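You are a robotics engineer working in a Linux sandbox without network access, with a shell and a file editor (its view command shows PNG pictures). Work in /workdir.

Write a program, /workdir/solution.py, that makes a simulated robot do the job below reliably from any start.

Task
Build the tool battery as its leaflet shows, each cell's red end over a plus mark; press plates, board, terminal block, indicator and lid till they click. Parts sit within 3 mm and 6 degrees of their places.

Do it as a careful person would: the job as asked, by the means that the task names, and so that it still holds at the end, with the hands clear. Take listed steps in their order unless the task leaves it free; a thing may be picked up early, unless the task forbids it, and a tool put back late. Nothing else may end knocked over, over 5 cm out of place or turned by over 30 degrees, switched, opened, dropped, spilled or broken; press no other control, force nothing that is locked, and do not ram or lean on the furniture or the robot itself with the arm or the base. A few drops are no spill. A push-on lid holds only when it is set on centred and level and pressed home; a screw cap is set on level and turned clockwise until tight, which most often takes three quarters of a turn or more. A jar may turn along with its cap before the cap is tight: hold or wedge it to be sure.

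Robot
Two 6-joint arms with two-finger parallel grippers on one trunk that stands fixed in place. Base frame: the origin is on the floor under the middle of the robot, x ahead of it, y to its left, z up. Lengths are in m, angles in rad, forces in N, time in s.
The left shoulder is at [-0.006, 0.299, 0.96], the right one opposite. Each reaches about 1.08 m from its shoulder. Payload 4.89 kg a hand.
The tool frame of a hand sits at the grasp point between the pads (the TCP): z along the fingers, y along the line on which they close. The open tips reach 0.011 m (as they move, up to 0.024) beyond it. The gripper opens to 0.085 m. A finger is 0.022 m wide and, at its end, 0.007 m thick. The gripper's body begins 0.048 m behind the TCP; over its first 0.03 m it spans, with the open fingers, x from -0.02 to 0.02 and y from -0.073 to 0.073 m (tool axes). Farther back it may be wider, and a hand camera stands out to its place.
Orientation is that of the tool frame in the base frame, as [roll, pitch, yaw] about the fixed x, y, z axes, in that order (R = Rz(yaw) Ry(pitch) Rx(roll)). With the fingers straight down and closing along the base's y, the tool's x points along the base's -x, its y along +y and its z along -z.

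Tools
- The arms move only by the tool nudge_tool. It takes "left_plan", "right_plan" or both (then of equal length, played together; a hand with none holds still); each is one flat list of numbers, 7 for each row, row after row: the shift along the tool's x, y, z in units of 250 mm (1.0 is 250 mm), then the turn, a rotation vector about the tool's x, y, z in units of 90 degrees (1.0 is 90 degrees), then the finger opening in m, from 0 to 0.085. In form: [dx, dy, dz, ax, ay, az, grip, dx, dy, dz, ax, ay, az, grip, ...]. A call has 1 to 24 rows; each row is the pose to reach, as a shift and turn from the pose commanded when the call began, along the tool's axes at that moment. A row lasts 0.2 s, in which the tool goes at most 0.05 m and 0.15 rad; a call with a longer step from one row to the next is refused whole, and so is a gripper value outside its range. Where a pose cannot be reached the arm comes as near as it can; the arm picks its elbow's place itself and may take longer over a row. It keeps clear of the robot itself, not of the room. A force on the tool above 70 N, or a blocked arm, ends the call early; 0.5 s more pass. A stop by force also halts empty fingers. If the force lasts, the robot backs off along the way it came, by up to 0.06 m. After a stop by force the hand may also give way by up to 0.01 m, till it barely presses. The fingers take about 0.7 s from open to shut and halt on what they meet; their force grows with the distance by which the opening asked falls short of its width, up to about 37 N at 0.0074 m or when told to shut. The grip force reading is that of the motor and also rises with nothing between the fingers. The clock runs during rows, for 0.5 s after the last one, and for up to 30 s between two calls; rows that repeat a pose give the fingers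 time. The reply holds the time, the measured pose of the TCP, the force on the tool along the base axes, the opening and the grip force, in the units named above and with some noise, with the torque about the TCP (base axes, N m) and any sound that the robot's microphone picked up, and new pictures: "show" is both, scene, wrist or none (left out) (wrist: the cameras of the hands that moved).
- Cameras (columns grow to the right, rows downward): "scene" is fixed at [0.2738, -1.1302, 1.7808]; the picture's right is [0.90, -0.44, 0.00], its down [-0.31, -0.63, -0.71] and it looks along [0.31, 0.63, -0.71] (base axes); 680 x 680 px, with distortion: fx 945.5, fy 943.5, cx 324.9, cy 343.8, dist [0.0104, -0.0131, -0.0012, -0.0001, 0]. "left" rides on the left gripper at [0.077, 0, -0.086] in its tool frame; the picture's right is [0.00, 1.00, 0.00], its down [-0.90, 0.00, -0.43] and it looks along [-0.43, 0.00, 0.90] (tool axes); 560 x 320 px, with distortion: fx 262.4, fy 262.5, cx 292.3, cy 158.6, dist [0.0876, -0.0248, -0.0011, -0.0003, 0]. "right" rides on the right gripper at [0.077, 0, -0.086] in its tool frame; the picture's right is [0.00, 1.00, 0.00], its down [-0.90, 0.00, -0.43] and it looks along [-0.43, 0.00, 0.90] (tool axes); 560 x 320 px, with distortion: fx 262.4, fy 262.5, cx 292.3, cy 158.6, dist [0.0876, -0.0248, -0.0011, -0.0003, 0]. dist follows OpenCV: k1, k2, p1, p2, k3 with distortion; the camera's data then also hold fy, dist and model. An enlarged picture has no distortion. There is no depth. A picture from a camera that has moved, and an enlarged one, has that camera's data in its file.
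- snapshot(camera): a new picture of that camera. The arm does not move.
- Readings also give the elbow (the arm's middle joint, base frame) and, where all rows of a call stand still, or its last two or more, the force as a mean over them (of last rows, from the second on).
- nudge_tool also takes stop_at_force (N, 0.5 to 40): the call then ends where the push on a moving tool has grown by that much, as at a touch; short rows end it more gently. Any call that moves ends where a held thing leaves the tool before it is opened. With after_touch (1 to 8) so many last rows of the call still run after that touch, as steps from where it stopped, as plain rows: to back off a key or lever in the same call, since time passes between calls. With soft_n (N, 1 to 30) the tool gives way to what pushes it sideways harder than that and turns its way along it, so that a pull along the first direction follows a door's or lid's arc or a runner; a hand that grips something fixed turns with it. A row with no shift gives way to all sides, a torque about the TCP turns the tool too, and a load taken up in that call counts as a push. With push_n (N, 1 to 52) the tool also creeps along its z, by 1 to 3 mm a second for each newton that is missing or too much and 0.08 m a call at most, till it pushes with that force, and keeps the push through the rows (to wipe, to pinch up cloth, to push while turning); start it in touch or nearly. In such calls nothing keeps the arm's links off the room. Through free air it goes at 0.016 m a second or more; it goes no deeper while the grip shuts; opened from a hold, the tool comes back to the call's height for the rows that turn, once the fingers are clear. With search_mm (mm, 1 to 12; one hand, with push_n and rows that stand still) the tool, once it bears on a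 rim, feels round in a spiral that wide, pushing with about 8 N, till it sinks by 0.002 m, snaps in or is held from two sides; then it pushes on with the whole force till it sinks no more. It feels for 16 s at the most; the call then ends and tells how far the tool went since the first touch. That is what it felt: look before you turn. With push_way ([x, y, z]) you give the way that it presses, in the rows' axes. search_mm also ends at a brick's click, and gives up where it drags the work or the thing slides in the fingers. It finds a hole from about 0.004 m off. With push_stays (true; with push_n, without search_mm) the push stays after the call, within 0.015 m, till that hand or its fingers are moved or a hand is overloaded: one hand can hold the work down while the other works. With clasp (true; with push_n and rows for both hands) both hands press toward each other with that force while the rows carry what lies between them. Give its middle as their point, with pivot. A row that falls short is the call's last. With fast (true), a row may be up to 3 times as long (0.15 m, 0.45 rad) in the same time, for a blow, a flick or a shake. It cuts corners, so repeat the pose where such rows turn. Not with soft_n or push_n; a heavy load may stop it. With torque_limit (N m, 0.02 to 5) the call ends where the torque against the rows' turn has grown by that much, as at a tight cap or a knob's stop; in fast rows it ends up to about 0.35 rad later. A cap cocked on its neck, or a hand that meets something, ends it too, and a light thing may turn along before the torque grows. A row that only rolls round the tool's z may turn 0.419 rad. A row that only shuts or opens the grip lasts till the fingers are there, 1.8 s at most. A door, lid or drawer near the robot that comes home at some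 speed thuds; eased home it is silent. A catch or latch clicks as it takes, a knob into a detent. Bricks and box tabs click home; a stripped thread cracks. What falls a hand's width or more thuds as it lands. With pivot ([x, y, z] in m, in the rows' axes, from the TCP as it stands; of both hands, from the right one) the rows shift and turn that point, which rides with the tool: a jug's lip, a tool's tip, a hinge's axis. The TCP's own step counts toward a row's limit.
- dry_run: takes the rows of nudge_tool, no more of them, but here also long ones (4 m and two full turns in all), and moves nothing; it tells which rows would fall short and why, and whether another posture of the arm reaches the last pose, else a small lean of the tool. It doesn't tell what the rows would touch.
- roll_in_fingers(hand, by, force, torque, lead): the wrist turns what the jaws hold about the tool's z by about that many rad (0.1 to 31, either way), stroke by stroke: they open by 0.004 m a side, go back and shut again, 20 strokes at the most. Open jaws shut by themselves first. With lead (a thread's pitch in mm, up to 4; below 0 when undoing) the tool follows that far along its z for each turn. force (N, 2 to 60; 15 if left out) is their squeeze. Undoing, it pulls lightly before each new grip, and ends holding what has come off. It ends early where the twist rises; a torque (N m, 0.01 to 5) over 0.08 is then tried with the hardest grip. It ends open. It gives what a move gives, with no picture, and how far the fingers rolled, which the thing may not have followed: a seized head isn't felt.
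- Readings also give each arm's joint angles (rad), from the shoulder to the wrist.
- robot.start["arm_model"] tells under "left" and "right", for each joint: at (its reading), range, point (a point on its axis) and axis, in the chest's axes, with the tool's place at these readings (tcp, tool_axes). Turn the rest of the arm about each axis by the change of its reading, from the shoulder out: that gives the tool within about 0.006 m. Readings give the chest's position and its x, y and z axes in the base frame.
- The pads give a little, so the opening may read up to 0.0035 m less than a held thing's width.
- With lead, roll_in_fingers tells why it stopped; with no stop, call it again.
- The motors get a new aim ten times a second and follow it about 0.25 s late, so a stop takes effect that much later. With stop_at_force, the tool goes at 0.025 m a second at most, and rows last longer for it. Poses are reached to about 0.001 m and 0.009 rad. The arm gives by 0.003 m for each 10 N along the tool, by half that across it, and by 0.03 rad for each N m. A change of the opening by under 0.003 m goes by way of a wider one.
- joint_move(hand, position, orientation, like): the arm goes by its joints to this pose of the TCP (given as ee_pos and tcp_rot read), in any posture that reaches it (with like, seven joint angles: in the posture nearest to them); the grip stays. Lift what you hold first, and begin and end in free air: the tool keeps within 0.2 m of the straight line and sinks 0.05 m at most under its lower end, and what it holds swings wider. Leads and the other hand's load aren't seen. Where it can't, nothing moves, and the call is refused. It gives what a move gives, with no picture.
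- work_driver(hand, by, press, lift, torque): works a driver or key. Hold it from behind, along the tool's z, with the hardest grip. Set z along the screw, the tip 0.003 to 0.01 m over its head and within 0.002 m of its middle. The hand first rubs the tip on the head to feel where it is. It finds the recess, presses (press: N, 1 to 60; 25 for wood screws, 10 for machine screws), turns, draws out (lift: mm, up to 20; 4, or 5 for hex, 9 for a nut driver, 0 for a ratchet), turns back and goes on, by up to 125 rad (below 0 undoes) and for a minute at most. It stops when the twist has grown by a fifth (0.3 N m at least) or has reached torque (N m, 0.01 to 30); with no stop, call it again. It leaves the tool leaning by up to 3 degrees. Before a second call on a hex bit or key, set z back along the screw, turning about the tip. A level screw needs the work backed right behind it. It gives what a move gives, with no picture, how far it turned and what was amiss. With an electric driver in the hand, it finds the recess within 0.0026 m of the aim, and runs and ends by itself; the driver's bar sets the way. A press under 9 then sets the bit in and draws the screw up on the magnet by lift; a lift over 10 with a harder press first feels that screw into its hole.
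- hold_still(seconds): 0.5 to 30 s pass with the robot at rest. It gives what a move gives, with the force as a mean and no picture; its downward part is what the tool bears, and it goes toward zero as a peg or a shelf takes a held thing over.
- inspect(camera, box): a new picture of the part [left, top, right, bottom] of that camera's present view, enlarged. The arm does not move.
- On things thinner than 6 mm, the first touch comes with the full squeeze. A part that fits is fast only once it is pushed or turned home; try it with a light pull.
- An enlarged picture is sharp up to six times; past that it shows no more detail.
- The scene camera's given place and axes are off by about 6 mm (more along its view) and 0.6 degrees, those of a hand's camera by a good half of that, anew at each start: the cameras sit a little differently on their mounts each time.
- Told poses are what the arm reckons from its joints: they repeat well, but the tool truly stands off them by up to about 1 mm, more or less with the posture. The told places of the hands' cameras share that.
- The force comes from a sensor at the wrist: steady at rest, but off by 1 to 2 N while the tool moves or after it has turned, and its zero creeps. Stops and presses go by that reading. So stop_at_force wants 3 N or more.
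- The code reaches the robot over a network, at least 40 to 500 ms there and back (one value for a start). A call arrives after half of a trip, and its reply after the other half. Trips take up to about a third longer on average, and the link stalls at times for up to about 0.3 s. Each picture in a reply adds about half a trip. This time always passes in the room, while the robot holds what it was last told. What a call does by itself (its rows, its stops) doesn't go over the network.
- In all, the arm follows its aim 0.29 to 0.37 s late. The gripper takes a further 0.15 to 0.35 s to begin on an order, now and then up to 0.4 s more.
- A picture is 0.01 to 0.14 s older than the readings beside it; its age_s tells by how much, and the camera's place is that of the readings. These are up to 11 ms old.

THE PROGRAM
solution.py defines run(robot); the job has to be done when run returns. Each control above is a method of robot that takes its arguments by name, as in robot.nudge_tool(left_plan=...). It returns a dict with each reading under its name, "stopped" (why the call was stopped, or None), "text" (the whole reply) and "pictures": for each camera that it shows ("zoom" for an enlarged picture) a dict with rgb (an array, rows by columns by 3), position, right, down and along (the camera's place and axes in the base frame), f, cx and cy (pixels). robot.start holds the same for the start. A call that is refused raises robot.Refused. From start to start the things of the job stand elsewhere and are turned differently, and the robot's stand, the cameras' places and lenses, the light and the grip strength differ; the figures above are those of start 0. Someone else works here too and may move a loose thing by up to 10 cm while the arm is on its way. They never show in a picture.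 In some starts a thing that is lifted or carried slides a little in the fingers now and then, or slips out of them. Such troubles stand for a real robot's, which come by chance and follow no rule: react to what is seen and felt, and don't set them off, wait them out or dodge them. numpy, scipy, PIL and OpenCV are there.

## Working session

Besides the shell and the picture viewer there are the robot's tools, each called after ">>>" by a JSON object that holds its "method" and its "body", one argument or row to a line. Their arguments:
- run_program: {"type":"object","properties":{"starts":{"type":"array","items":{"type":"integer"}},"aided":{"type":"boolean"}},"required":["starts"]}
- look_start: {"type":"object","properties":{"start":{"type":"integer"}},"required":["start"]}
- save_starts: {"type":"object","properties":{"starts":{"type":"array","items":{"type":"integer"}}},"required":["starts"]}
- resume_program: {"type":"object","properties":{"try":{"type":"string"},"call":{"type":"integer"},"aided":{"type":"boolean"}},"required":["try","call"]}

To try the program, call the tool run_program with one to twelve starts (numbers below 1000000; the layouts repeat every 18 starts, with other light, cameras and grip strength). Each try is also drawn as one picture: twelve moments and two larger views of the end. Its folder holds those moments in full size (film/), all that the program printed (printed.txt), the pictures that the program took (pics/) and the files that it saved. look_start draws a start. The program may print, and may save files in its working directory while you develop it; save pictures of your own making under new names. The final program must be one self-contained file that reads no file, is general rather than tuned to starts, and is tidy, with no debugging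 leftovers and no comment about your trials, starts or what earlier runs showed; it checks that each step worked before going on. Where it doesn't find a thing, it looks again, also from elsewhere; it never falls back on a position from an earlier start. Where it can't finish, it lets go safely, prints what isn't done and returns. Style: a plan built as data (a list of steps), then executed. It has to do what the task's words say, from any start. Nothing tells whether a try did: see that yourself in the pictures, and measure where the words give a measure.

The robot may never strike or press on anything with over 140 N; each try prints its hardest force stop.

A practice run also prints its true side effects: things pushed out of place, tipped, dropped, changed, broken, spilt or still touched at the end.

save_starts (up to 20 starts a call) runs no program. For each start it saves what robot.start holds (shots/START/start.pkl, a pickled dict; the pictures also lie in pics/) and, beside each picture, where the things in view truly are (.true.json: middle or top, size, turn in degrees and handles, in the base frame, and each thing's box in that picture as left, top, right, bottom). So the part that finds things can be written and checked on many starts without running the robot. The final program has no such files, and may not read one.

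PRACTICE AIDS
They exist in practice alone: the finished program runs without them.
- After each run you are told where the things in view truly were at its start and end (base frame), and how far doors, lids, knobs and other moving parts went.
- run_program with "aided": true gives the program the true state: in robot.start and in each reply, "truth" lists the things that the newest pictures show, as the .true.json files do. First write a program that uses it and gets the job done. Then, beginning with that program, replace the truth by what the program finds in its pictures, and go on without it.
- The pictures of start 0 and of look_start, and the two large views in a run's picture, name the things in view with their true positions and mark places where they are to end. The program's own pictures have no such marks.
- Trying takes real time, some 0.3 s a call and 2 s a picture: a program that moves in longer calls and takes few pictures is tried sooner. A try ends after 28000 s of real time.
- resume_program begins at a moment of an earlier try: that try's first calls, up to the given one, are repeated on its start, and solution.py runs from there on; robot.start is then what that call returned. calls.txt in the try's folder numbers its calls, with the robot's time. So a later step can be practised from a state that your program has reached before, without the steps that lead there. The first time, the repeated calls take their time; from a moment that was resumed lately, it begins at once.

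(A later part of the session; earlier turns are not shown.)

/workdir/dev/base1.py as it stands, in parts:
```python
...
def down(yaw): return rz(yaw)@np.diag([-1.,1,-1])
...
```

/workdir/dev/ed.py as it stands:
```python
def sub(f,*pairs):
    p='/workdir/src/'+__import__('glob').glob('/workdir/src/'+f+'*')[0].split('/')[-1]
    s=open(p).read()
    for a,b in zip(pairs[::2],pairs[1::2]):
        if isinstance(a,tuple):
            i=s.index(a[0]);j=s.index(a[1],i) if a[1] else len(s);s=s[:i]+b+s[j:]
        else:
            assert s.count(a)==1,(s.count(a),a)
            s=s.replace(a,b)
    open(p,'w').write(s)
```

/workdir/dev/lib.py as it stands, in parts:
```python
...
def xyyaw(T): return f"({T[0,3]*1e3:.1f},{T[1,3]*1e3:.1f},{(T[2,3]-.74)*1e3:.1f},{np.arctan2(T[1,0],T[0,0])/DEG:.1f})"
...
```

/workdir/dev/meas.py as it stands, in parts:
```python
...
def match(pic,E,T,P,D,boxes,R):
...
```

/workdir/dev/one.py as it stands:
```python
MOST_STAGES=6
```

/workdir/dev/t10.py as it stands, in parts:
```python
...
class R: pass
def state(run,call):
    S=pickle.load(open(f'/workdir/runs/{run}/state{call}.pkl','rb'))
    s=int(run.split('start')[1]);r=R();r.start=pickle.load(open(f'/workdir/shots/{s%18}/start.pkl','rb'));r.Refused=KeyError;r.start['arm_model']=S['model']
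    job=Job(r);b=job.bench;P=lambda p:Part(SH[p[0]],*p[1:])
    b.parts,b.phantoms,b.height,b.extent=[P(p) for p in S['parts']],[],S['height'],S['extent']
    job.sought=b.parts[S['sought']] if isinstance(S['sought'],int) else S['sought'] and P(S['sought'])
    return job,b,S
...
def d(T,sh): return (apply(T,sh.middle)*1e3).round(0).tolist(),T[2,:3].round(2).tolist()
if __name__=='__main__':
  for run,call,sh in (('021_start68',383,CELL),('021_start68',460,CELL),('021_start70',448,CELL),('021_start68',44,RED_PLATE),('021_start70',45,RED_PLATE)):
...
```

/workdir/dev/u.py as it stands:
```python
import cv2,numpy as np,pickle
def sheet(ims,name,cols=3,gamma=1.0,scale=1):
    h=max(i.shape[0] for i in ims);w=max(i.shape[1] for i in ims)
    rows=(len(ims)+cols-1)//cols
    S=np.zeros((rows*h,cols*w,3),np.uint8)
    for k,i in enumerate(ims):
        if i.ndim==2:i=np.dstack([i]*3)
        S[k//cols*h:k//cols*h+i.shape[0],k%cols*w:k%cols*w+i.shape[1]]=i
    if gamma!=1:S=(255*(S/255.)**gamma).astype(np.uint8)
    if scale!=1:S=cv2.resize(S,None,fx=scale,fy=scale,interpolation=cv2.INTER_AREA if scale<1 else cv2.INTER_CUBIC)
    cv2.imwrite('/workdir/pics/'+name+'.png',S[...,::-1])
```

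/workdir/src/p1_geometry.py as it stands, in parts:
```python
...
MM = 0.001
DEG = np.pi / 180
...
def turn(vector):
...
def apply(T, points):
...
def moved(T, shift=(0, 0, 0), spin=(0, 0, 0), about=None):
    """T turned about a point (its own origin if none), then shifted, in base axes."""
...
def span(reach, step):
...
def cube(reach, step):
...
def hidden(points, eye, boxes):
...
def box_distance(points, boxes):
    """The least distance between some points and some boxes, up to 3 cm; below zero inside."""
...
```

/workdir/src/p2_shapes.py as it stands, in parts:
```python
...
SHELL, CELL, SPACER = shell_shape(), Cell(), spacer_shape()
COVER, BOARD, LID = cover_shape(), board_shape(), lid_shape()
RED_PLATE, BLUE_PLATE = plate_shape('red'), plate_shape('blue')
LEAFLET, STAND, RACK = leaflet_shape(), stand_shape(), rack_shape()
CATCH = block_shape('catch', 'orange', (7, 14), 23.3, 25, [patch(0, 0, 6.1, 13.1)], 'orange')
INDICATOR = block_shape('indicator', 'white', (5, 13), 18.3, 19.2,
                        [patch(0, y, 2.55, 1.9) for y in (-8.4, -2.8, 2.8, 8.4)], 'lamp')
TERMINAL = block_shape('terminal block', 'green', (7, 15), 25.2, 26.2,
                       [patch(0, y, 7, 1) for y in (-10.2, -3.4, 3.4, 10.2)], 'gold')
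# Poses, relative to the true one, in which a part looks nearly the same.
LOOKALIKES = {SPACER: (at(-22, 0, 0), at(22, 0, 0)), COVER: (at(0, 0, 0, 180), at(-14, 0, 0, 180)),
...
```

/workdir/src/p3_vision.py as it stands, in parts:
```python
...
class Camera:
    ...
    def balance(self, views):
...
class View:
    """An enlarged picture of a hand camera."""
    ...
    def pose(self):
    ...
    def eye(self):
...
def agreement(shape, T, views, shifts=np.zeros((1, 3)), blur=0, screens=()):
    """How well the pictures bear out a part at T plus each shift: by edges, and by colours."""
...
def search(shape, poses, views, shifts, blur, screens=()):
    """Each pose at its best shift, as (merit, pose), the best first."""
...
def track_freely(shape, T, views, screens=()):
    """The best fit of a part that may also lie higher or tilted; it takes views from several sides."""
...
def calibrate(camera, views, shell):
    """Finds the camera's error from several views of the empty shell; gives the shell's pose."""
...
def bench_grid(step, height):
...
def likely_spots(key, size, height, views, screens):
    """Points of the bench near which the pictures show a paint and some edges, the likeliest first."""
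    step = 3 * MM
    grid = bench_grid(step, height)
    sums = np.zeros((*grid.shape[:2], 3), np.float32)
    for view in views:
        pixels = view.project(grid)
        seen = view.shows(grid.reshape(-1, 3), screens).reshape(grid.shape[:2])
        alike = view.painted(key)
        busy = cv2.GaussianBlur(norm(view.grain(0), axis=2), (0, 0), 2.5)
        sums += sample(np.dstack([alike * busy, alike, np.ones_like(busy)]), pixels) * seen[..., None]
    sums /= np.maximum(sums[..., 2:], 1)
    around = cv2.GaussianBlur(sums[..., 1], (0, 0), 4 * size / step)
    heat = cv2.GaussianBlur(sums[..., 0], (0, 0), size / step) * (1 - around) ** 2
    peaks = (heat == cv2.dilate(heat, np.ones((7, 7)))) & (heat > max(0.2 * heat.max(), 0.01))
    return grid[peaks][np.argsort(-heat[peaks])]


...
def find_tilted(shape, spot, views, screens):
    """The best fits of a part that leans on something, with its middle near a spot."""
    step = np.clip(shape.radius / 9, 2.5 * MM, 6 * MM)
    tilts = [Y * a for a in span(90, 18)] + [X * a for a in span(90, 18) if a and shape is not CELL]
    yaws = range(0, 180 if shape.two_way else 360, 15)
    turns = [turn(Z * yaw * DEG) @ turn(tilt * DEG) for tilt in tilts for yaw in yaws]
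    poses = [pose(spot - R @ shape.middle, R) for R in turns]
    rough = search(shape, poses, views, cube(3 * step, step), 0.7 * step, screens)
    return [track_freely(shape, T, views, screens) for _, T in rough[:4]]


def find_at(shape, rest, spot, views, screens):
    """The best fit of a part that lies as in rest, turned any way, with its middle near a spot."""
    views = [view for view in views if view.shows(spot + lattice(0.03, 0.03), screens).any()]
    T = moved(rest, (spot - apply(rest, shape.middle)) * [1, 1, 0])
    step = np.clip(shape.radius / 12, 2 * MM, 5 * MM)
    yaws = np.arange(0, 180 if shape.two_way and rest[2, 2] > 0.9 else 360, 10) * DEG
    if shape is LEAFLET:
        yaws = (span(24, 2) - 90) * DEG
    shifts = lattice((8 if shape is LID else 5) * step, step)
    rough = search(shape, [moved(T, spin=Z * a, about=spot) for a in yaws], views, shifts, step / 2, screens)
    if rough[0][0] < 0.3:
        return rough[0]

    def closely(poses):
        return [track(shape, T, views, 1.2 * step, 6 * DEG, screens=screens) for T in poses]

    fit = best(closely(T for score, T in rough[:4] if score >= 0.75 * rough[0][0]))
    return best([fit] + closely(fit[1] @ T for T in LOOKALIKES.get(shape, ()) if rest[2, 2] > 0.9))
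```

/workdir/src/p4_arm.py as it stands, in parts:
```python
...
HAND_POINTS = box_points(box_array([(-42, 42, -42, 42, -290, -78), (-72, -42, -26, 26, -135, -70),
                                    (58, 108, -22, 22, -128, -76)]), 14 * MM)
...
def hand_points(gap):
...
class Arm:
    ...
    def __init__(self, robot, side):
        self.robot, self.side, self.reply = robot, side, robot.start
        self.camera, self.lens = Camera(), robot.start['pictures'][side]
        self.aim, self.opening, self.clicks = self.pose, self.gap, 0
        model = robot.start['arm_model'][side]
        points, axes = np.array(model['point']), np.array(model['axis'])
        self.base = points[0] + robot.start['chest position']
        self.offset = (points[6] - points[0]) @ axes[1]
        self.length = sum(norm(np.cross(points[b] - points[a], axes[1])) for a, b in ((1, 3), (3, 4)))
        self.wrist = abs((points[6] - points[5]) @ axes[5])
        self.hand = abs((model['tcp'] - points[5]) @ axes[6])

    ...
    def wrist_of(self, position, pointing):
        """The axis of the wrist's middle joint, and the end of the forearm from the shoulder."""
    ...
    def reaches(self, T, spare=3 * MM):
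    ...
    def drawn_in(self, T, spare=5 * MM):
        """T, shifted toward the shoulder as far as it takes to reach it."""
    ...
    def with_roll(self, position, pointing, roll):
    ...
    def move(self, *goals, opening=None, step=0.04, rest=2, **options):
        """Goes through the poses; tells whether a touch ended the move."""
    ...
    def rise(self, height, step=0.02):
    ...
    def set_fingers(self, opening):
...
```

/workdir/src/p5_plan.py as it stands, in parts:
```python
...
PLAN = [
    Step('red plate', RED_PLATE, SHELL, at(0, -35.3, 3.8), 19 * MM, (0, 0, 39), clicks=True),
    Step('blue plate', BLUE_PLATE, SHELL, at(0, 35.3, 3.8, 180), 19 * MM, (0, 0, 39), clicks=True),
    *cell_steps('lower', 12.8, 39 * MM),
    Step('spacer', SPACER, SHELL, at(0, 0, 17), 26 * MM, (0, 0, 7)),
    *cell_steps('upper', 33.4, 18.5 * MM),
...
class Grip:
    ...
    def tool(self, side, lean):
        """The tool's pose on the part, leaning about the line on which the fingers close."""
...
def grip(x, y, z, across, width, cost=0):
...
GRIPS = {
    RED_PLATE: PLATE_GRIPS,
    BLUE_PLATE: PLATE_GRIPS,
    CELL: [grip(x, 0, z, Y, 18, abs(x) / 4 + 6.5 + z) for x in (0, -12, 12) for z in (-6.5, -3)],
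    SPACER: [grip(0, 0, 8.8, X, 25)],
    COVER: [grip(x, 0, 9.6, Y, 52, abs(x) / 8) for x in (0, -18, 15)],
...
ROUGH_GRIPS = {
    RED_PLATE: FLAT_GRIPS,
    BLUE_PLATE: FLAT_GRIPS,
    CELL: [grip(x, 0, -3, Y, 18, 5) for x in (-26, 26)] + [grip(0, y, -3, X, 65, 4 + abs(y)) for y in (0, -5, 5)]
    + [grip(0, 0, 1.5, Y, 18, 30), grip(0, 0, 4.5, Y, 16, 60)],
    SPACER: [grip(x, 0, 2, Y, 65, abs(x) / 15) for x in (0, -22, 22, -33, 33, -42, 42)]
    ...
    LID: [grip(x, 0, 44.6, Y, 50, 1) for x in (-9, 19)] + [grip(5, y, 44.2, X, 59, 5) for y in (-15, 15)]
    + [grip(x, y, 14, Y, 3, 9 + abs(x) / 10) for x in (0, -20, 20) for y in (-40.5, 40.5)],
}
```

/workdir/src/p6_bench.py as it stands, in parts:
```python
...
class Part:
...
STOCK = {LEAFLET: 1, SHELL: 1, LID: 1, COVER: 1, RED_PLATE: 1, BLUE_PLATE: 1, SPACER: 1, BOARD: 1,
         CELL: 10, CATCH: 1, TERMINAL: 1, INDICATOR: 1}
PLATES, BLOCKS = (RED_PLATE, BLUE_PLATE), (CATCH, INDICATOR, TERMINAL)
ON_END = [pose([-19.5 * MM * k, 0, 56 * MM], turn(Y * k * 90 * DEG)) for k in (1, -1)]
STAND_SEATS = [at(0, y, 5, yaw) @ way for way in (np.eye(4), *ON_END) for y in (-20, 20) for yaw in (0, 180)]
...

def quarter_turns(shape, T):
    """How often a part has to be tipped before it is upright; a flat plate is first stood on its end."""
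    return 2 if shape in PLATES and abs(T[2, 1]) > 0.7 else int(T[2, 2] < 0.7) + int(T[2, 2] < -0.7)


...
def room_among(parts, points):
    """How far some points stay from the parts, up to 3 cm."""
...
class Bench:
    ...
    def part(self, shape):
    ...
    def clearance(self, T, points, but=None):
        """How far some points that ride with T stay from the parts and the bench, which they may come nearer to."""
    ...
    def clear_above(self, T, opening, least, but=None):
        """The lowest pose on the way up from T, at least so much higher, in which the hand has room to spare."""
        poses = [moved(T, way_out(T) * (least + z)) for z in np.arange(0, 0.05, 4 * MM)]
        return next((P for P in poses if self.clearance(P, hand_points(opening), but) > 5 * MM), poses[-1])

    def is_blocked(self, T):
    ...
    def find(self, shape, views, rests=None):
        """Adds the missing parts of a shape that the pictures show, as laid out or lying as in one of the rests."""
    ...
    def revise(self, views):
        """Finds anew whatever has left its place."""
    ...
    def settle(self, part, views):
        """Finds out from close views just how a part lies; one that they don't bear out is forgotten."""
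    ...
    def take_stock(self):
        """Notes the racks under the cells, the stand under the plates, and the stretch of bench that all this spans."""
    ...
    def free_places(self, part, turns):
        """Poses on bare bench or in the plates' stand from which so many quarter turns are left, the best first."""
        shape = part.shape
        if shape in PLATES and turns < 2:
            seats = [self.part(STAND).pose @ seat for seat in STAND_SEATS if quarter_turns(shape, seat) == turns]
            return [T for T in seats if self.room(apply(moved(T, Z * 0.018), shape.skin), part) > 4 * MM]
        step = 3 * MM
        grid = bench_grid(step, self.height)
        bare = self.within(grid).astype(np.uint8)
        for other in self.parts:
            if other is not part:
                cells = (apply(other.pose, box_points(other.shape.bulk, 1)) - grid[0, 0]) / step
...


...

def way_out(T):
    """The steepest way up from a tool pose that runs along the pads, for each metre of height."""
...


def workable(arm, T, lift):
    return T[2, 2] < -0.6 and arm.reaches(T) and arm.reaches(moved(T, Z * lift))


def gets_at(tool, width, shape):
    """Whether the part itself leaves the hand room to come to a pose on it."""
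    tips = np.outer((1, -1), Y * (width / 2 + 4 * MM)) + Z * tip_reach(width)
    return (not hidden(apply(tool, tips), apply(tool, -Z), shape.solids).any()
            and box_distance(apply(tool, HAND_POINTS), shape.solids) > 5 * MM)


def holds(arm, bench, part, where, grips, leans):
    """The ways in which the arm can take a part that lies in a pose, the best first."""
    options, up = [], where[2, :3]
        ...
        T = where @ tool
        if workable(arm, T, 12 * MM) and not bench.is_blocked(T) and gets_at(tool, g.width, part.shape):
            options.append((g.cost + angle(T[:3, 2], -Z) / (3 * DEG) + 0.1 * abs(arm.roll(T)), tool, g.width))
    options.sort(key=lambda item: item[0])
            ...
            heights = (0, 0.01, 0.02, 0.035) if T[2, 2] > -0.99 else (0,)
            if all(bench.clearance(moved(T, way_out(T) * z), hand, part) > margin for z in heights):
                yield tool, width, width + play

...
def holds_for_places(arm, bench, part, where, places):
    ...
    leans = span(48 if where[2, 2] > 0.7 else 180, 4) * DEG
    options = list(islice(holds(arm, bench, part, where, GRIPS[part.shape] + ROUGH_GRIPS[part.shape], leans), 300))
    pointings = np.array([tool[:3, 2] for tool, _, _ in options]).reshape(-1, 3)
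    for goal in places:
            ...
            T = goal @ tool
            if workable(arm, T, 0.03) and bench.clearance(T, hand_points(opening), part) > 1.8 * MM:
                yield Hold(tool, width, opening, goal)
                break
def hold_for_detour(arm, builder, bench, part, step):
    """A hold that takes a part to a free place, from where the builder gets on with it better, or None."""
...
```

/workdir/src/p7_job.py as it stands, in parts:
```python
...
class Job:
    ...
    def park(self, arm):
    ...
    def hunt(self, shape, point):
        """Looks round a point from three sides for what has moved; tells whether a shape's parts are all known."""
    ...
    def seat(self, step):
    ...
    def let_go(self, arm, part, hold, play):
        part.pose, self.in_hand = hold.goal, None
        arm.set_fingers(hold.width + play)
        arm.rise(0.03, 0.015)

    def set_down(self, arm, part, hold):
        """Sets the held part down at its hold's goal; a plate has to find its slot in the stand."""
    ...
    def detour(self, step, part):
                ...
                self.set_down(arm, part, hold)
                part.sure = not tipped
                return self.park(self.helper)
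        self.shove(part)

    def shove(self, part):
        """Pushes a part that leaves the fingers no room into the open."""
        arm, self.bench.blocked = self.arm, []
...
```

View /workdir/pics/d138.png

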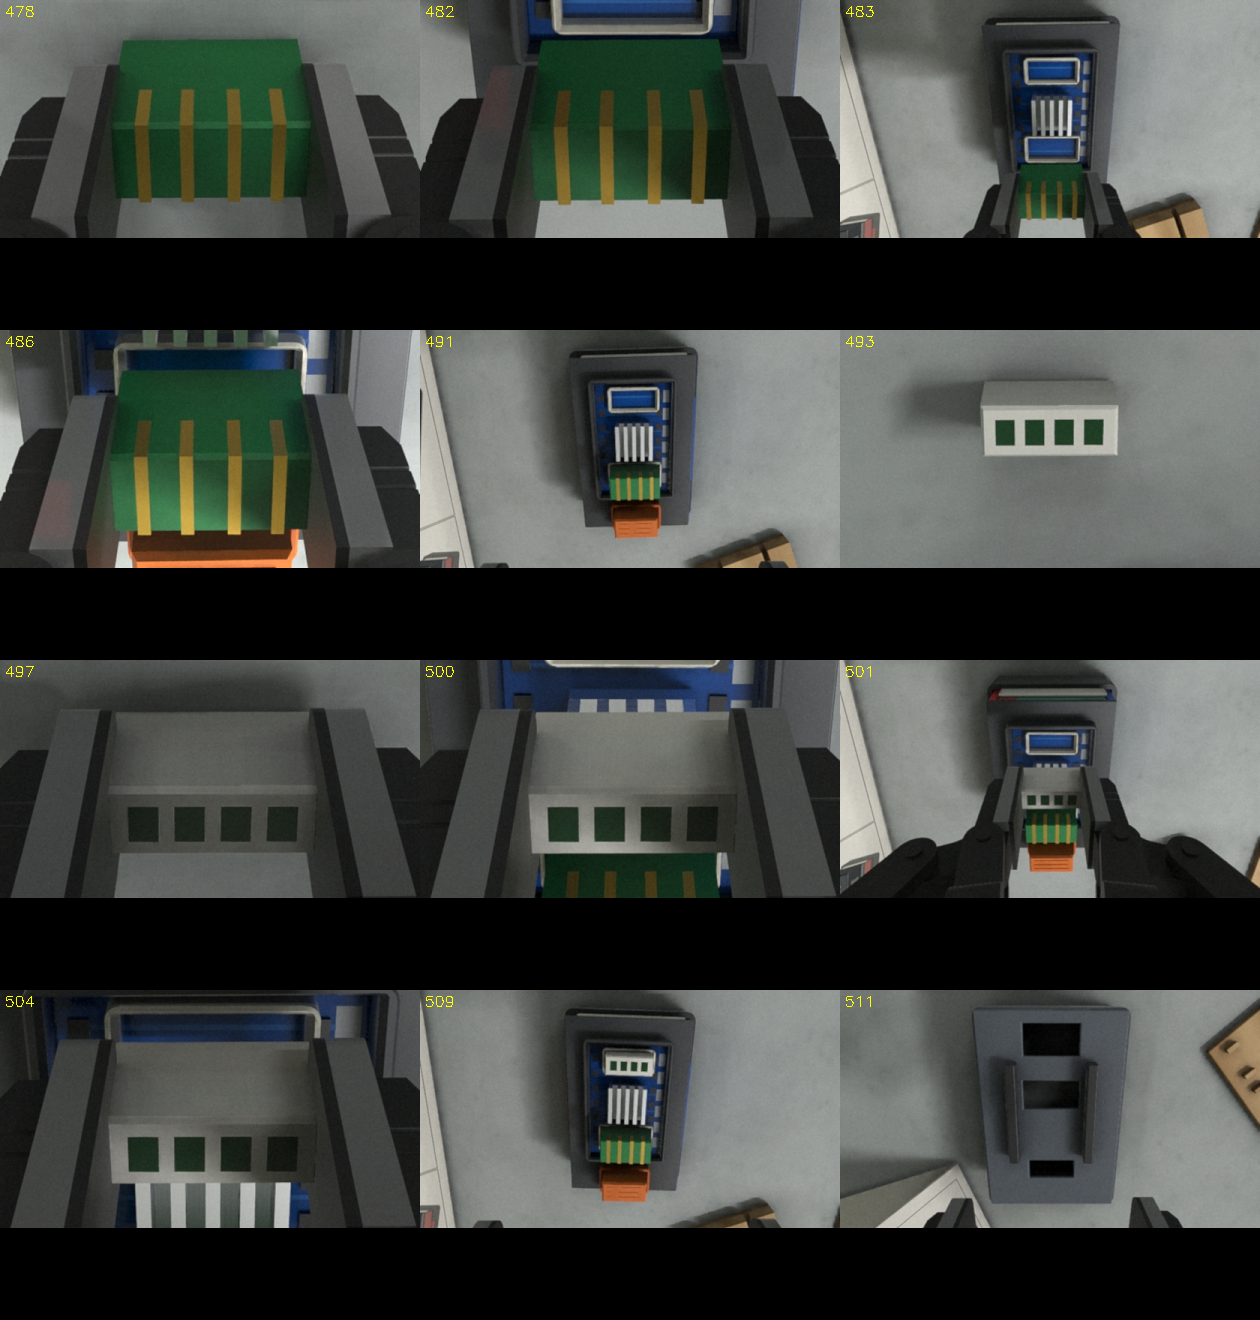

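```bash
cd /workdir && cat > dev/pp.py <<'EOF'
import cv2, numpy as np, glob, os, sys
d=f'/workdir/runs/{sys.argv[1]}/pics/'
ns=sorted(int(os.path.basename(f).split('_')[0]) for f in glob.glob(d+'*_zoom.png'))
ns=[n for n in ns if int(sys.argv[2])<=n][:int(sys.argv[3])]
print(ns)
ims=[]
for n in ns:
    im=cv2.imread(d+f'{n:03d}_zoom.png'); s=min(320/im.shape[1],230/im.shape[0]); im=cv2.resize(im,None,fx=s,fy=s,interpolation=cv2.INTER_AREA)
    im=(255*(im/255.)**.75).astype(np.uint8)
    c=np.zeros((230,320,3),np.uint8); c[:im.shape[0],:im.shape[1]]=im; cv2.putText(c,str(n),(4,16),0,0.5,(0,255,255),1); ims.append(c)
ims+=[0*ims[0]]*(-len(ims)%4)
cv2.imwrite('/workdir/pics/pp.png',np.vstack([np.hstack(ims[k:k+4]) for k in range(0,len(ims),4)]))
EOF
python3 dev/pp.py 029_start138 515 20
```

```text
[515, 520, 521, 527, 529, 531, 535, 538, 541, 543, 558, 561, 564, 569, 571, 573, 576, 578, 580, 584]
```

View /workdir/pics/pp.png

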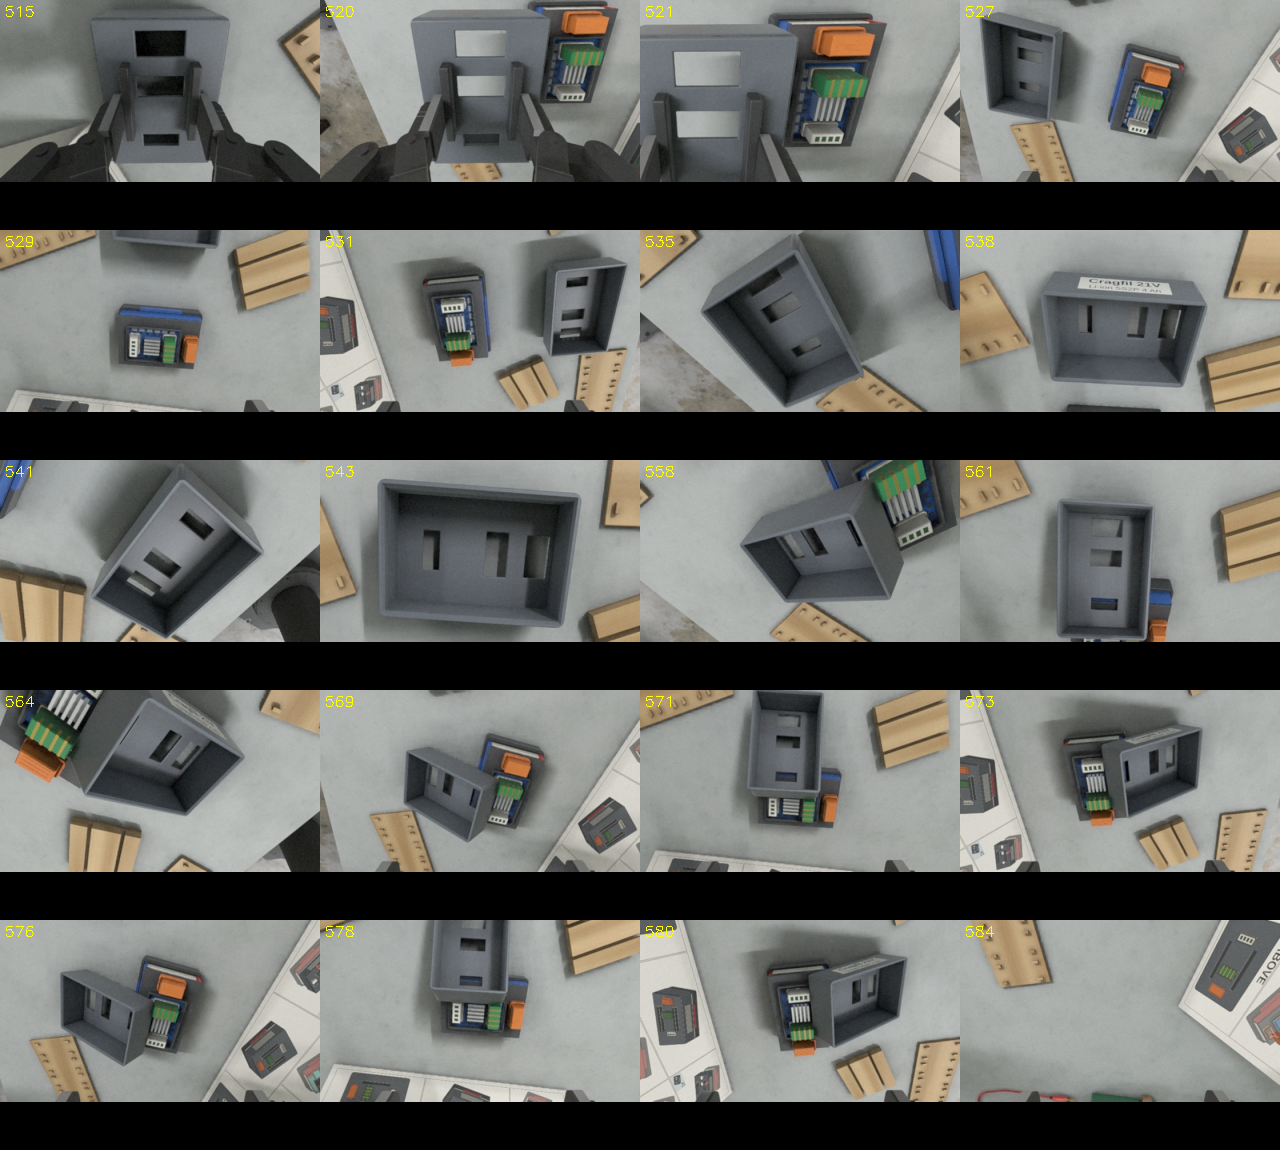

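>>> {"method": "save_starts", "body": {
  "starts": [138]
}}

```text
shots/138: start.pkl, pics/000_scene.true.json, pics/000_right.true.json, pics/000_left.true.json
```

```bash
cd /workdir/dev && ls ../runs/029_start138/pics | sort -n | grep png | head -20 | tr '\n' ' '; nproc; cat drops.py; cat f.sh; ls ../runs/028_start126 | grep state | tr '\n' ' '; grep -h "^==" ../runs/028_start126/log.txt | tr '\n' ';'
```

```text
000_left.png 000_right.png 000_scene.png 004_zoom.png 006_zoom.png 009_zoom.png 011_zoom.png 014_zoom.png 016_zoom.png 019_zoom.png 021_zoom.png 024_zoom.png 026_zoom.png 029_zoom.png 031_zoom.png 034_zoom.png 036_zoom.png 039_zoom.png 043_zoom.png 047_zoom.png 2

import random as _rnd
_armed, _dropped = [None], set()
_carry, _do = Job.carry, Job.do
def _do2(s, step):
    s._step = step
    return _do(s, step)
def _carry2(s, arm, part, hold, T):
    if s._step.name not in _dropped:
        _dropped.add(s._step.name)
        if _rnd.random() < _DROP(s._step.name): _armed[0] = hold.width + 0.008
    return _carry(s, arm, part, hold, T)
Job.carry, Job.do = _carry2, _do2
def _nudge(s, **kw):
    key = 'right_plan' if 'right_plan' in kw else 'left_plan'
    rows = np.array(kw[key]).reshape(-1, 7)
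    _calls[0] += 1
    if _armed[0] and len(rows) > 5:
        k = _rnd.randint(0, min(len(rows) - 2, 16))
        rows = rows[:k + 4]; rows[k:, 6] = min(_armed[0], .085); _armed[0] = None
        rows = np.vstack([rows] + [rows[-1:]] * 4); rows[-2:, 6] = 0
        r = s._r.nudge_tool(**{**kw, key: rows.ravel().tolist()})
        return {**r, 'stopped': 'x: DEV DROP; y'}
    return s._r.nudge_tool(**kw)
_Counted.nudge_tool = _nudge
f() { awk "/^== $2/{p=1;print;next} /^==/{p=0} p" /workdir/runs/$1/log.txt | grep -v -E '^hunt|^ hand |^evidence|^ try|^ recover' | awk '/^exam/{if(++n%3==1)print;next}1' | cut -c1-${3:-130}; }
g () 
{ 
    f "$@" | awk '/^ in /{match($0,/<[^|]*\|/); s=s" "substr($0,RSTART+1,RLENGTH-2)";"; next} {if(s)print " in"substr(s,1,150); s=""; print}' | grep -v -E '^exam|^ gap|^find'
}
h() { f "$1" "$2" ${3:-125} | grep -v -E '^find|^ got|^ in |^ gap' | sed -e 's/> -\?\.[0-9][0-9] <.*/>/' -e "s/TROUBLE $2/T/" -e 's/\([0-9][0-9]\)\.[0-9]/\1/g'; }
state118.pkl state136.pkl state156.pkl state174.pkl state187.pkl state205.pkl state223.pkl state243.pkl state261.pkl state281.pkl state29.pkl state299.pkl state317.pkl state336.pkl state354.pkl state373.pkl state391.pkl state54.pkl state80.pkl state98.pkl == red plate 55.00 call29;== blue plate 152.60 call54;== lower cell 1 231.10 call80;== lower cell 2 261.60 call98;== lower cell 3 298.40 call118;== lower cell 4 328.50 call136;== lower cell 5 364.90 call156;== spacer 395.10 call174;== upper cell 1 454.10 call205;== upper cell 2 481.80 call223;== upper cell 3 516.70 call243;== upper cell 4 544.60 call261;== upper cell 5 579.90 call281;== cover 609.00 call299;== board 637.90 call317;== catch 667.50 call336;== terminal block 694.80 call354;== indicator 725.30 call373;== lid 757.20 call391;
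```

```bash
cd /workdir/dev && cat > t20.py <<'EOF'
"""rebuilds the state of a final-build try from its pictures"""
import lib
from t10 import *
import json,os
RUN='029_start138';D=f'/workdir/runs/{RUN}/pics/'
st=pickle.load(open('/workdir/shots/138/start.pkl','rb'))
r=R();r.start=st;r.Refused=KeyError
job=Job(r);arm=job.arm;b=job.bench
def campose(p): 
    A=np.column_stack([p['right'],p['down'],p['along']]);u,_,vt=np.linalg.svd(A);return pose(p['position'],u@vt)
told=inv(arm.pose)@campose(st['pictures']['right'])
ns=sorted(int(os.path.basename(f).split('_')[0]) for f in glob.glob(D+'*_zoom.png'))
def view(n,gap=.085):
    p=json.load(open(D+f'{n:03d}_zoom.json'));p['rgb']=cv2.imread(D+f'{n:03d}_zoom.png')[...,::-1].copy()
    return View(p,arm.camera,campose(p)@inv(told),gap)
if __name__=='__main__':
    V=[view(n) for n in ns[:6]];C=[view(n) for n in ns[6:14]]
    arm.camera.balance(V);b.find(LEAFLET,V);b.find(SHELL,V);sh=b.part(SHELL)
    sh.pose=calibrate(arm.camera,C,sh.pose);print([round(agreement(SHELL,sh.pose,[v])[0][0],2) for v in C],xyyaw(sh.pose))
    sh.sure=sh.built=True;b.height=sh.pose[2,3]
    for s in STOCK: b.find(s,V)
    b.take_stock()
    for step in PLAN[:-1]:
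        p=next(p for p in b.parts if p.shape is step.shape and not p.built);p.pose=job.seat(step);p.built=p.sure=True
    b.parts.remove(b.part(LID))
    b.revise([view(n) for n in (527,529,531)]);lid=b.part(LID);b.settle(lid,[view(n) for n in (535,538,541)]);print(d(lid.pose,LID))
    P=lambda p:(p.shape.name,p.pose,p.sure,p.built)
    arm.aim=view(541).tool;job.helper.aim=job.helper.with_roll(job.helper.base+[0.39,0,0.14],-Z,0)
    S=dict(step='lid',troubled=False,parts=[P(p) for p in b.parts],phantoms=[],height=b.height,extent=b.extent,sought=None,in_hand=None,
      arms=[dict(aim=a.aim,opening=.085,clicks=0,lens={k:v for k,v in a.lens.items() if k!='rgb'},cam=a.camera.__dict__) for a in (job.arm,job.helper)],model=st['arm_model'])
    pickle.dump(S,open(f'/workdir/runs/{RUN}/state497.pkl','wb'))
EOF
time python3 t20.py && cat > t21.py <<'EOF'
from t10 import *
job,b,S=state('029_start138',497);lid=b.part(LID);arm=job.arm
t=time.time();h=hold_for_detour(arm,arm,b,lid,PLAN[-1]);print(time.time()-t)
T=h.goal@h.tool
print(d(h.goal,LID),h.width,h.opening,(h.tool[:3,3]*1e3).round(),T[:3,2].round(2),(lid.pose@h.tool)[:3,2].round(2))
for z in np.arange(0,.09,.01): print(round(z,2),round(1e3*box_distance(apply(inv(h.goal)@moved(T,Z*z),hand_points(h.opening)),LID.solids),1),end='; ')
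EOF
python3 t21.py
```

```text
[np.float64(0.76), np.float64(0.76), np.float64(0.77), np.float64(0.75), np.float64(0.86), np.float64(0.79), np.float64(0.85), np.float64(0.85)] (860.9,-193.6,-0.0,85.1)
find lid 0.65 (693.2,-181.0,53.0,85.5) 0.62 (693.2,-181.0,53.2,85.5); settle lid 0.62 (693.6,-181.1,53.0,85.6) 0.59 (693.5,-180.9,53.5,85.5) 0.59 (693.5,-180.9,53.5,85.5); ([694.0, -181.0, 766.0], [0.0, 0.0, -1.0])
6.733186483383179
([763.0, -190.0, 801.0], [-1.0, 0.0, 0.0]) 0.003 0.013000000000000001 [-17. -40.   2.] [ 0.72  0.   -0.69] [ 0.05  0.69 -0.72]
0.0 5.3; 0.01 1.2; 0.02 1.9; 0.03 -0.7; 0.04 0.1; 0.05 -0.9; 0.06 -1.1; 0.07 1.3; 0.08 11.3; 
real	3m24.535s
user	4m8.032s
sys	0m0.260s
```

```bash
cd /workdir/dev && cat > ed2.py <<'EOF'
from ed import sub
sub('p2', """# Poses, relative to the true one""", """PLATES, SHEETS, BLOCKS = (RED_PLATE, BLUE_PLATE), (SPACER, COVER, BOARD), (CATCH, INDICATOR, TERMINAL)
# Poses, relative to the true one""")
sub('p3', ("    poses = [pose(spot - R @ shape.middle, R) for R in turns]", "\n\ndef find_at"),
"""
    def fits(flip, count):
        poses = [pose(spot - R @ flip @ shape.middle, R @ flip) for R in turns]
        rough = search(shape, poses, views, cube(3 * step, step), 0.7 * step, screens)
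        return [track_freely(shape, T, views, screens) for _, T in rough[:count]]

    return fits(np.eye(3), 4) + (fits(turn(X * np.pi), 2) if shape in (*SHEETS, LID) else [])
""")
sub('p5', """    + [grip(x, y, 14, Y, 3, 9 + abs(x) / 10) for x in (0, -20, 20) for y in (-40.5, 40.5)],
}
""", """    + [grip(x, y, 14, Y, 3, 9 + abs(x) / 10) for x in (0, -20, 20) for y in (-40.5, 40.5)],
}
# Grips for the flat parts when they lie upside down.
BACK_GRIPS = {shape: [grip(k * x, 0, z, Y, width, abs(k)) for k in (0, -0.7, 0.7, -1, 1)]
              for shape, x, z, width in ((SPACER, 40, 11, 65), (COVER, 40, 12, 74.6), (BOARD, 18, 7, 46))}
""")
sub('p6', """PLATES, BLOCKS = (RED_PLATE, BLUE_PLATE), (CATCH, INDICATOR, TERMINAL)
""", "",
"""def quarter_turns(shape, T):""", '''def on_edge(shape, T):
    """The two poses in which a flat part stands on an end and leans just enough to fall over into T."""
    poses = [moved(T, spin=T[:3, 1] * end * 76 * DEG, about=apply(T, X * end * shape.size / 2)) for end in (1, -1)]
    return [moved(P, Z * (T[2, 3] - Part(shape, P).bottom)) for P in poses]


def quarter_turns(shape, T):''',
"""        poses = [moved(T, way_out(T) * (least + z))""", """        poses = [moved(T, way_out(T, but) * (least + z))""",
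"""        step = 3 * MM
        grid = bench_grid(step, self.height)
""", """        if shape in SHEETS and turns == 1:
            return [P for T in self.free_places(part, 0)[:750] for P in on_edge(shape, T)]
        step = 3 * MM
        grid = bench_grid(step, self.height)
""",
("def way_out(T):", "\n\ndef workable"), '''def way_out(T, part):
    """The way up from a tool pose, for each metre of height: along the pads, or straight back from the tall lid."""
    if part and part.shape is LID:
        return T[:3, 2] / T[2, 2]
    return (Z - T[:3, 1] * T[2, 1]) / (1 - T[2, 1] ** 2)
''',
"""moved(T, way_out(T) * z)""", """moved(T, way_out(T, part) * z)""",
"""    options = list(islice(holds(arm, bench, part, where, GRIPS[part.shape] + ROUGH_GRIPS[part.shape], leans), 300))
""", """    shape = part.shape
    grips = BACK_GRIPS[shape] if shape in SHEETS and where[2, 2] < -0.3 else GRIPS[shape] + ROUGH_GRIPS[shape]
    options = list(islice(holds(arm, bench, part, where, grips, leans), 300))
""",
"""            if workable(arm, T, 0.03) and bench.clearance(T, hand_points(opening), part) > 1.8 * MM:
""", """            falls_free = shape not in SHEETS or T[2, 3] > Part(shape, goal).top - 0.022
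            if falls_free and workable(arm, T, 0.03) and bench.clearance(T, hand_points(opening), part) > 1.8 * MM:
""")
sub('p7', """        arm.set_fingers(hold.width + play)
        arm.rise(0.03, 0.015)
""", """        arm.set_fingers(hold.width + play)
        away = way_out(arm.aim, part) * 0.05 if part.shape is LID else Z * 0.03
        arm.move(arm.drawn_in(moved(arm.aim, away), MM), step=0.015, rest=1)
""",
"""                part.sure = not tipped
                return self.park(self.helper)
""", """                part.sure = not tipped
                self.park(self.helper)
                if part.shape in SHEETS and abs(hold.goal[2, 2]) < 0.7:
                    self.hunt(part.shape, part.middle)
                return
""")
EOF
python3 ed2.py; grep -n "rise(" ../src/*.py; cd ..; python3 - <<'EOF'
import glob,re,numpy as np
from scipy.spatial.transform import Rotation as R
for f in sorted(glob.glob('runs/02[0-8]*/log.txt')):
    call=None
    for l in open(f):
        m=re.search(r'call(\d+)',l)
        if m: call=m.group(1)
        m=re.match(r'settle (spacer|cover|board|lid) (\S+) <([^|]*)\|([^>]*)>',l)
        if m:
            z=R.from_rotvec(np.radians([float(v) for v in m.group(4).split()])).as_matrix()[2,2]
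            if z<.7: print(f,call,m.group(1),m.group(2),m.group(3),round(z,2))
EOF
cd dev; python3 mkr.py 029_start138 497 1 one.py
```

```text
../src/p4_arm.py:132:    def rise(self, height, step=0.02):
../src/p7_job.py:307:            arm.rise(4 * MM)
../src/p7_job.py:370:            arm.rise(max(MM, arm.pose[2, 3] - arm.aim[2, 3] - MM))
../src/p7_job.py:386:        arm.rise(0.02)
../src/p7_job.py:465:            self.arm.rise(0.03)
runs/022_start100/log.txt 514 spacer .33 624.4 -75.9 756.8 -1.0
runs/022_start100/log.txt 603 spacer .38 599.6 -61.4 756.8 -1.0
runs/022_start100/log.txt 637 spacer .35 602.4 -273.7 760.5 -0.98
runs/022_start100/log.txt 671 spacer .33 623.4 -87.6 756.8 -1.0
runs/022_start100/log.txt 705 spacer .47 1085.2 -146.8 756.8 -1.0
runs/022_start100/log.txt 720 spacer .47 1070.6 -341.4 756.8 -1.0
runs/022_start101/log.txt 475 board .42 912.6 -650.7 754.9 -1.0
runs/022_start101/log.txt 544 board .43 907.6 -680.1 754.9 -1.0
runs/022_start101/log.txt 614 board .44 933.6 -658.0 754.9 -1.0
runs/022_start101/log.txt 669 board .42 909.1 -670.6 754.9 -1.0
runs/022_start101/log.txt 711 board .43 908.2 -676.9 754.9 -1.0
runs/022_start107/log.txt 345 cover .67 938.7 -567.8 756.4 -1.0
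runs/023_start115/log.txt 652 board .59 812.3 -251.4 774.5 0.55
```

>>> {"method": "resume_program", "body": {
  "try": "029_start138",
  "call": 497
}}

```text
start 138: the program ran to its end; ended at 1812 s after 110 calls; force stops 0; side effects: none; picture: runs/031_start138/film.png
truly, at the start (base frame, m): black pack shell middle [0.862, -0.194, 0.751], turned 85.0 degrees; teal cell middle [0.644, 0.078, 0.755], turned -92.0 degrees; teal cell middle [0.643, 0.042, 0.755], turned -92.0 degrees; teal cell middle [0.641, 0.006, 0.755], turned -92.0 degrees; teal cell middle [0.64, -0.03, 0.755], turned -92.0 degrees; teal cell middle [0.638, -0.066, 0.755], turned -92.0 degrees; teal cell middle [0.694, -0.303, 0.755], turned -73.0 degrees; teal cell middle [0.704, -0.338, 0.755], turned -73.0 degrees; teal cell middle [0.714, -0.372, 0.755], turned -73.0 degrees; teal cell middle [0.724, -0.407, 0.755], turned -73.0 degrees; teal cell middle [0.735, -0.441, 0.755], turned -73.0 degrees; ribbed cell spacer middle [0.949, 0.061, 0.748], turned -29.0 degrees; black cell cover middle [0.734, -0.608, 0.749], turned -1.0 degrees; orange release catch middle [0.902, -0.07, 0.752], turned 71.0 degrees; red contact plate middle [0.749, -0.042, 0.765], turned -71.0 degrees; blue contact plate middle [0.787, -0.029, 0.765], turned -71.0 degrees
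truly, at the end (base frame, m): black pack shell middle [0.862, -0.194, 0.751], turned 85.0 degrees; teal cell middle [0.865, -0.173, 0.774], turned -95.0 degrees; teal cell middle [0.862, -0.195, 0.774], turned 85.0 degrees; teal cell middle [0.86, -0.217, 0.774], turned -95.0 degrees; teal cell middle [0.858, -0.239, 0.774], turned 85.0 degrees; teal cell middle [0.866, -0.15, 0.753], turned 85.0 degrees; teal cell middle [0.859, -0.238, 0.753], turned 85.0 degrees; teal cell middle [0.861, -0.216, 0.753], turned -95.0 degrees; teal cell middle [0.863, -0.194, 0.753], turned 85.0 degrees; teal cell middle [0.864, -0.172, 0.753], turned -95.0 degrees; teal cell middle [0.866, -0.151, 0.774], turned 85.0 degrees; ribbed cell spacer middle [0.862, -0.195, 0.765], turned -95.0 degrees; black cell cover middle [0.863, -0.195, 0.787], turned 85.0 degrees; orange release catch middle [0.867, -0.15, 0.799], turned 85.0 degrees; red contact plate middle [0.897, -0.197, 0.764], turned 85.0 degrees; blue contact plate middle [0.827, -0.191, 0.764], turned 85.0 degrees
lid: something is in the way at the lid
lid: something is in the way at the lid
lid: something is in the way at the lid
lid: something is in the way at the lid
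FAILED lid
```

```bash
cd /workdir && r=$(ls runs | tail -1) && echo $r && . dev/f.sh && f $r lid 170
```

```text
031_start138
== lid 1273.90 call497
 bring right <693.6 -181.1 793.0|132.1 122.2 0> <-16.8 -40.5 2.4|0 44.0 0> <736.5 -190.0 801.0|0 90.0 0>
 see lid .62 <.3 .1 0|0 0 -.1> v1
 gap 3.90 [-.2 -.4 .3] <-.1 .4 .1|.2 0 0>
 down .00 <.1 -.2 -.4|0 0 0> [.6 .8 1.5]
settle lid .61 <736.6 -190.0 801.0|.7 90.0 -.7> .59 <736.5 -190.2 800.1|.6 90.0 -.6> .59 <736.5 -190.2 800.1|.6 90.0 -.5>
exam v2
 bring right <736.6 -190.0 801.0|.7 90.0 -.7> <-19.9 0 56.2|0 92.0 0> <728.4 -183.1 801.0|11.8 89.4 -11.8>
 see lid .61 <0 -.2 -1.5|-.9 0 0> v5
 gap 50.10 [.7 -.8 3.5] <-.8 .8 -.7|0 -.1 -.1>
 down .00 <.3 -.1 0|0 0 0> [-.1 0 .4]
settle lid .61 <729.3 -183.6 801.0|10.9 89.5 -10.9> .60 <729.4 -183.5 799.9|10.9 89.5 -11.7> .60 <729.4 -183.5 799.9|10.9 89.5 -11.7>
exam v6
 bring right <729.3 -183.6 801.0|10.9 89.5 -10.9> <2.5 0 64.3|0 128.0 0> <745.0 -181.0 740.0|0 0 90.0>
 see lid .67 <0 0 -1.1|.9 0 0> v9
TROUBLE lid something is in the way at the lid call543
find lid .57 <729.0 -181.6 797.6|11.4 89.5 -11.9> .57 <729.0 -181.6 797.6|11.4 89.5 -11.9>
settle lid .60 <729.4 -183.9 801.0|11.0 89.5 -11.0> .59 <729.4 -183.8 800.1|10.7 89.4 -11.2> .59 <729.5 -183.9 800.2|11.2 89.0 -11.9>
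exam v13
 bring right <729.4 -183.9 801.0|11.0 89.5 -11.0> <-15.5 0 64.3|0 128.0 0> <745.0 -181.0 740.0|0 0 90.0>
 see lid .72 <0 .4 -1.3|.8 0 0> v16
TROUBLE lid something is in the way at the lid call564
find lid .59 <729.2 -181.5 797.1|11.2 89.6 -11.5> .59 <729.2 -181.5 797.1|11.2 89.6 -11.5>
settle lid .58 <730.0 -184.1 801.0|10.6 89.5 -10.6> .57 <730.0 -184.0 800.0|10.6 89.0 -11.5> .57 <730.0 -184.0 800.1|10.9 88.9 -11.7>
exam v20
 bring right <730.0 -184.1 801.0|10.6 89.5 -10.6> <-19.9 0 54.7|125.0 0 129.5> <789.5 -181.0 801.0|-127.3 0 127.3>
 see lid .56 <0 .6 0|.7 0 0> v23
TROUBLE lid something is in the way at the lid call584
find lid .60 <729.3 -181.5 797.6|11.4 89.5 -11.5> .60 <729.3 -181.5 797.6|11.4 89.5 -11.6>
settle lid .62 <729.7 -183.7 801.0|11.2 89.5 -11.2> .60 <729.6 -183.6 800.1|11.1 89.6 -11.4> .60 <729.6 -183.6 800.1|11.1 89.6 -11.4>
exam v27
 bring right <729.7 -183.7 801.0|11.2 89.5 -11.2> <-29.9 0 54.7|125.0 0 129.5> <789.5 -181.0 801.0|-127.3 0 127.3>
 see lid .58 <0 .4 .6|.1 0 0> v30
TROUBLE lid something is in the way at the lid call605
```

```bash
cd /workdir/dev && ls ../runs/031_start138 | grep state | tr '\n' ' '; cat > t22.py <<'EOF'
from t10 import *
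for call,x,z,rv in ((543,2.5,64.3,(0,128,0)),(564,-15.5,64.3,(0,128,0)),(584,-19.9,54.7,(125,0,129.5)),(605,-29.9,54.7,(125,0,129.5))):
    job,b,S=state('031_start138',call);lid=job.sought;aim=S['arms'][0]['aim'];tool=lid.pose@pose([x*MM,0,z*MM],turn(np.array(rv)*DEG))
    P=hand_points(.06);print(call,'stop in tool axes',((inv(tool)@aim)[:3,3]*1e3).round(1),'tcp',aim[:3,3].round(3),'point',aim[:3,2].round(2),'x',aim[:3,0].round(2),'room',round(b.clearance(aim,P,lid)*1e3,1),'at goal',round(b.clearance(tool,P,lid)*1e3,1),'lid',round(room_among([lid],apply(aim,P))*1e3,1),'forearm',(job.arm.base+job.arm.wrist_of(aim[:3,3],aim[:3,2])[1]).round(3))
EOF
python3 t22.py
```

```text
state497.pkl state510.pkl state530.pkl state543.pkl state550.pkl state564.pkl state571.pkl state584.pkl state592.pkl 543 stop in tool axes [ 19.8 -14.5 -33.4] tcp [ 0.792 -0.215  0.837] point [-0.6   0.16 -0.79] x [-0.76  0.2   0.62] room 30.0 at goal 10.2 lid 0.7 forearm [ 0.861 -0.39   1.088]
564 stop in tool axes [ 12.4  -9.  -19.2] tcp [ 0.79  -0.209  0.839] point [-0.6   0.16 -0.79] x [-0.76  0.2   0.62] room 30.0 at goal 21.7 lid 2.0 forearm [ 0.86  -0.384  1.09 ]
584 stop in tool axes [  0.1  -0.  -20.3] tcp [ 0.783 -0.197  0.841] point [ 0.03 -0.01 -1.  ] x [ 0.97 -0.24  0.03] room 30.0 at goal 29.5 lid -0.7 forearm [ 0.692 -0.34   1.08 ]Traceback (most recent call last):
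  File "/workdir/dev/t22.py", line 3, in <module>
    job,b,S=state('031_start138',call);lid=job.sought;aim=S['arms'][0]['aim'];tool=lid.pose@pose([x*MM,0,z*MM],turn(np.array(rv)*DEG))
            ~~~~~^^^^^^^^^^^^^^^^^^^^^
  File "/workdir/dev/t10.py", line 5, in state
    S=pickle.load(open(f'/workdir/runs/{run}/state{call}.pkl','rb'))
                  ~~~~^^^^^^^^^^^^^^^^^^^^^^^^^^^^^^^^^^^^^^^^^^^^^
FileNotFoundError: [Errno 2] No such file or directory: '/workdir/runs/031_start138/state605.pkl'
```

```bash
cd /workdir/dev && cat > ed3.py <<'EOF'
from ed import sub
sub('p6', """def gets_at(tool, width, shape):""", '''def backs_out(arm, T, part, where):
    """Whether the arm reaches far enough to come clear of a lid that isn't upright."""
    return part.shape is not LID or where[2, 2] > 0.7 or arm.reaches(moved(T, way_out(T, part) * 0.07))


def gets_at(tool, width, shape):''',
"""    return (not hidden(apply(tool, tips), apply(tool, -Z), shape.solids).any()
""", """    hand = hand_points(width + 5 * MM)
    return (not hidden(apply(tool, tips), apply(tool, -Z), shape.solids).any()
            and box_distance(apply(tool, hand[hand[:, 2] < -0.015]), shape.solids) > 1.5 * MM
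""",
"""        if workable(arm, T, 12 * MM) and not bench.is_blocked(T) and gets_at(tool, g.width, part.shape):
""", """        if (workable(arm, T, 12 * MM) and backs_out(arm, T, part, where) and not bench.is_blocked(T)
                and gets_at(tool, g.width, part.shape)):
""",
"""            if falls_free and workable(arm, T, 0.03) and bench.clearance(T, hand_points(opening), part) > 1.8 * MM:
""", """            if (falls_free and workable(arm, T, 0.03) and backs_out(arm, T, part, goal)
                    and bench.clearance(T, hand_points(opening), part) > 1.8 * MM):
""")
EOF
python3 ed3.py && cat > t23.py <<'EOF'
from t10 import *
# which grips does the new link check reject?
for sh in GRIPS:
    bad=[]
    for g in GRIPS[sh]+ROUGH_GRIPS[sh]:
        for lean in span(48,4):
            t=g.tool(1,lean*DEG);h=hand_points(g.width+5*MM)
            if box_distance(apply(t,HAND_POINTS),sh.solids)>5*MM and box_distance(apply(t,h[h[:,2]<-.015]),sh.solids)<=1.5*MM: bad.append(((g.tips*1e3).round().tolist(),int(lean)))
    print(sh.name,len(bad),bad[:4])
EOF
python3 t23.py; python3 mkr.py 029_start138 497 1 one.py
```

```text
red plate 0 []
blue plate 0 []
cell 0 []
spacer 0 []
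cover 0 []
board 0 []
catch 0 []
indicator 0 []
terminal block 0 []
lid 72 [([0.0, -40.0, 14.0], -48), ([0.0, -40.0, 14.0], -44), ([0.0, -40.0, 14.0], -40), ([0.0, -40.0, 14.0], 16)]
```

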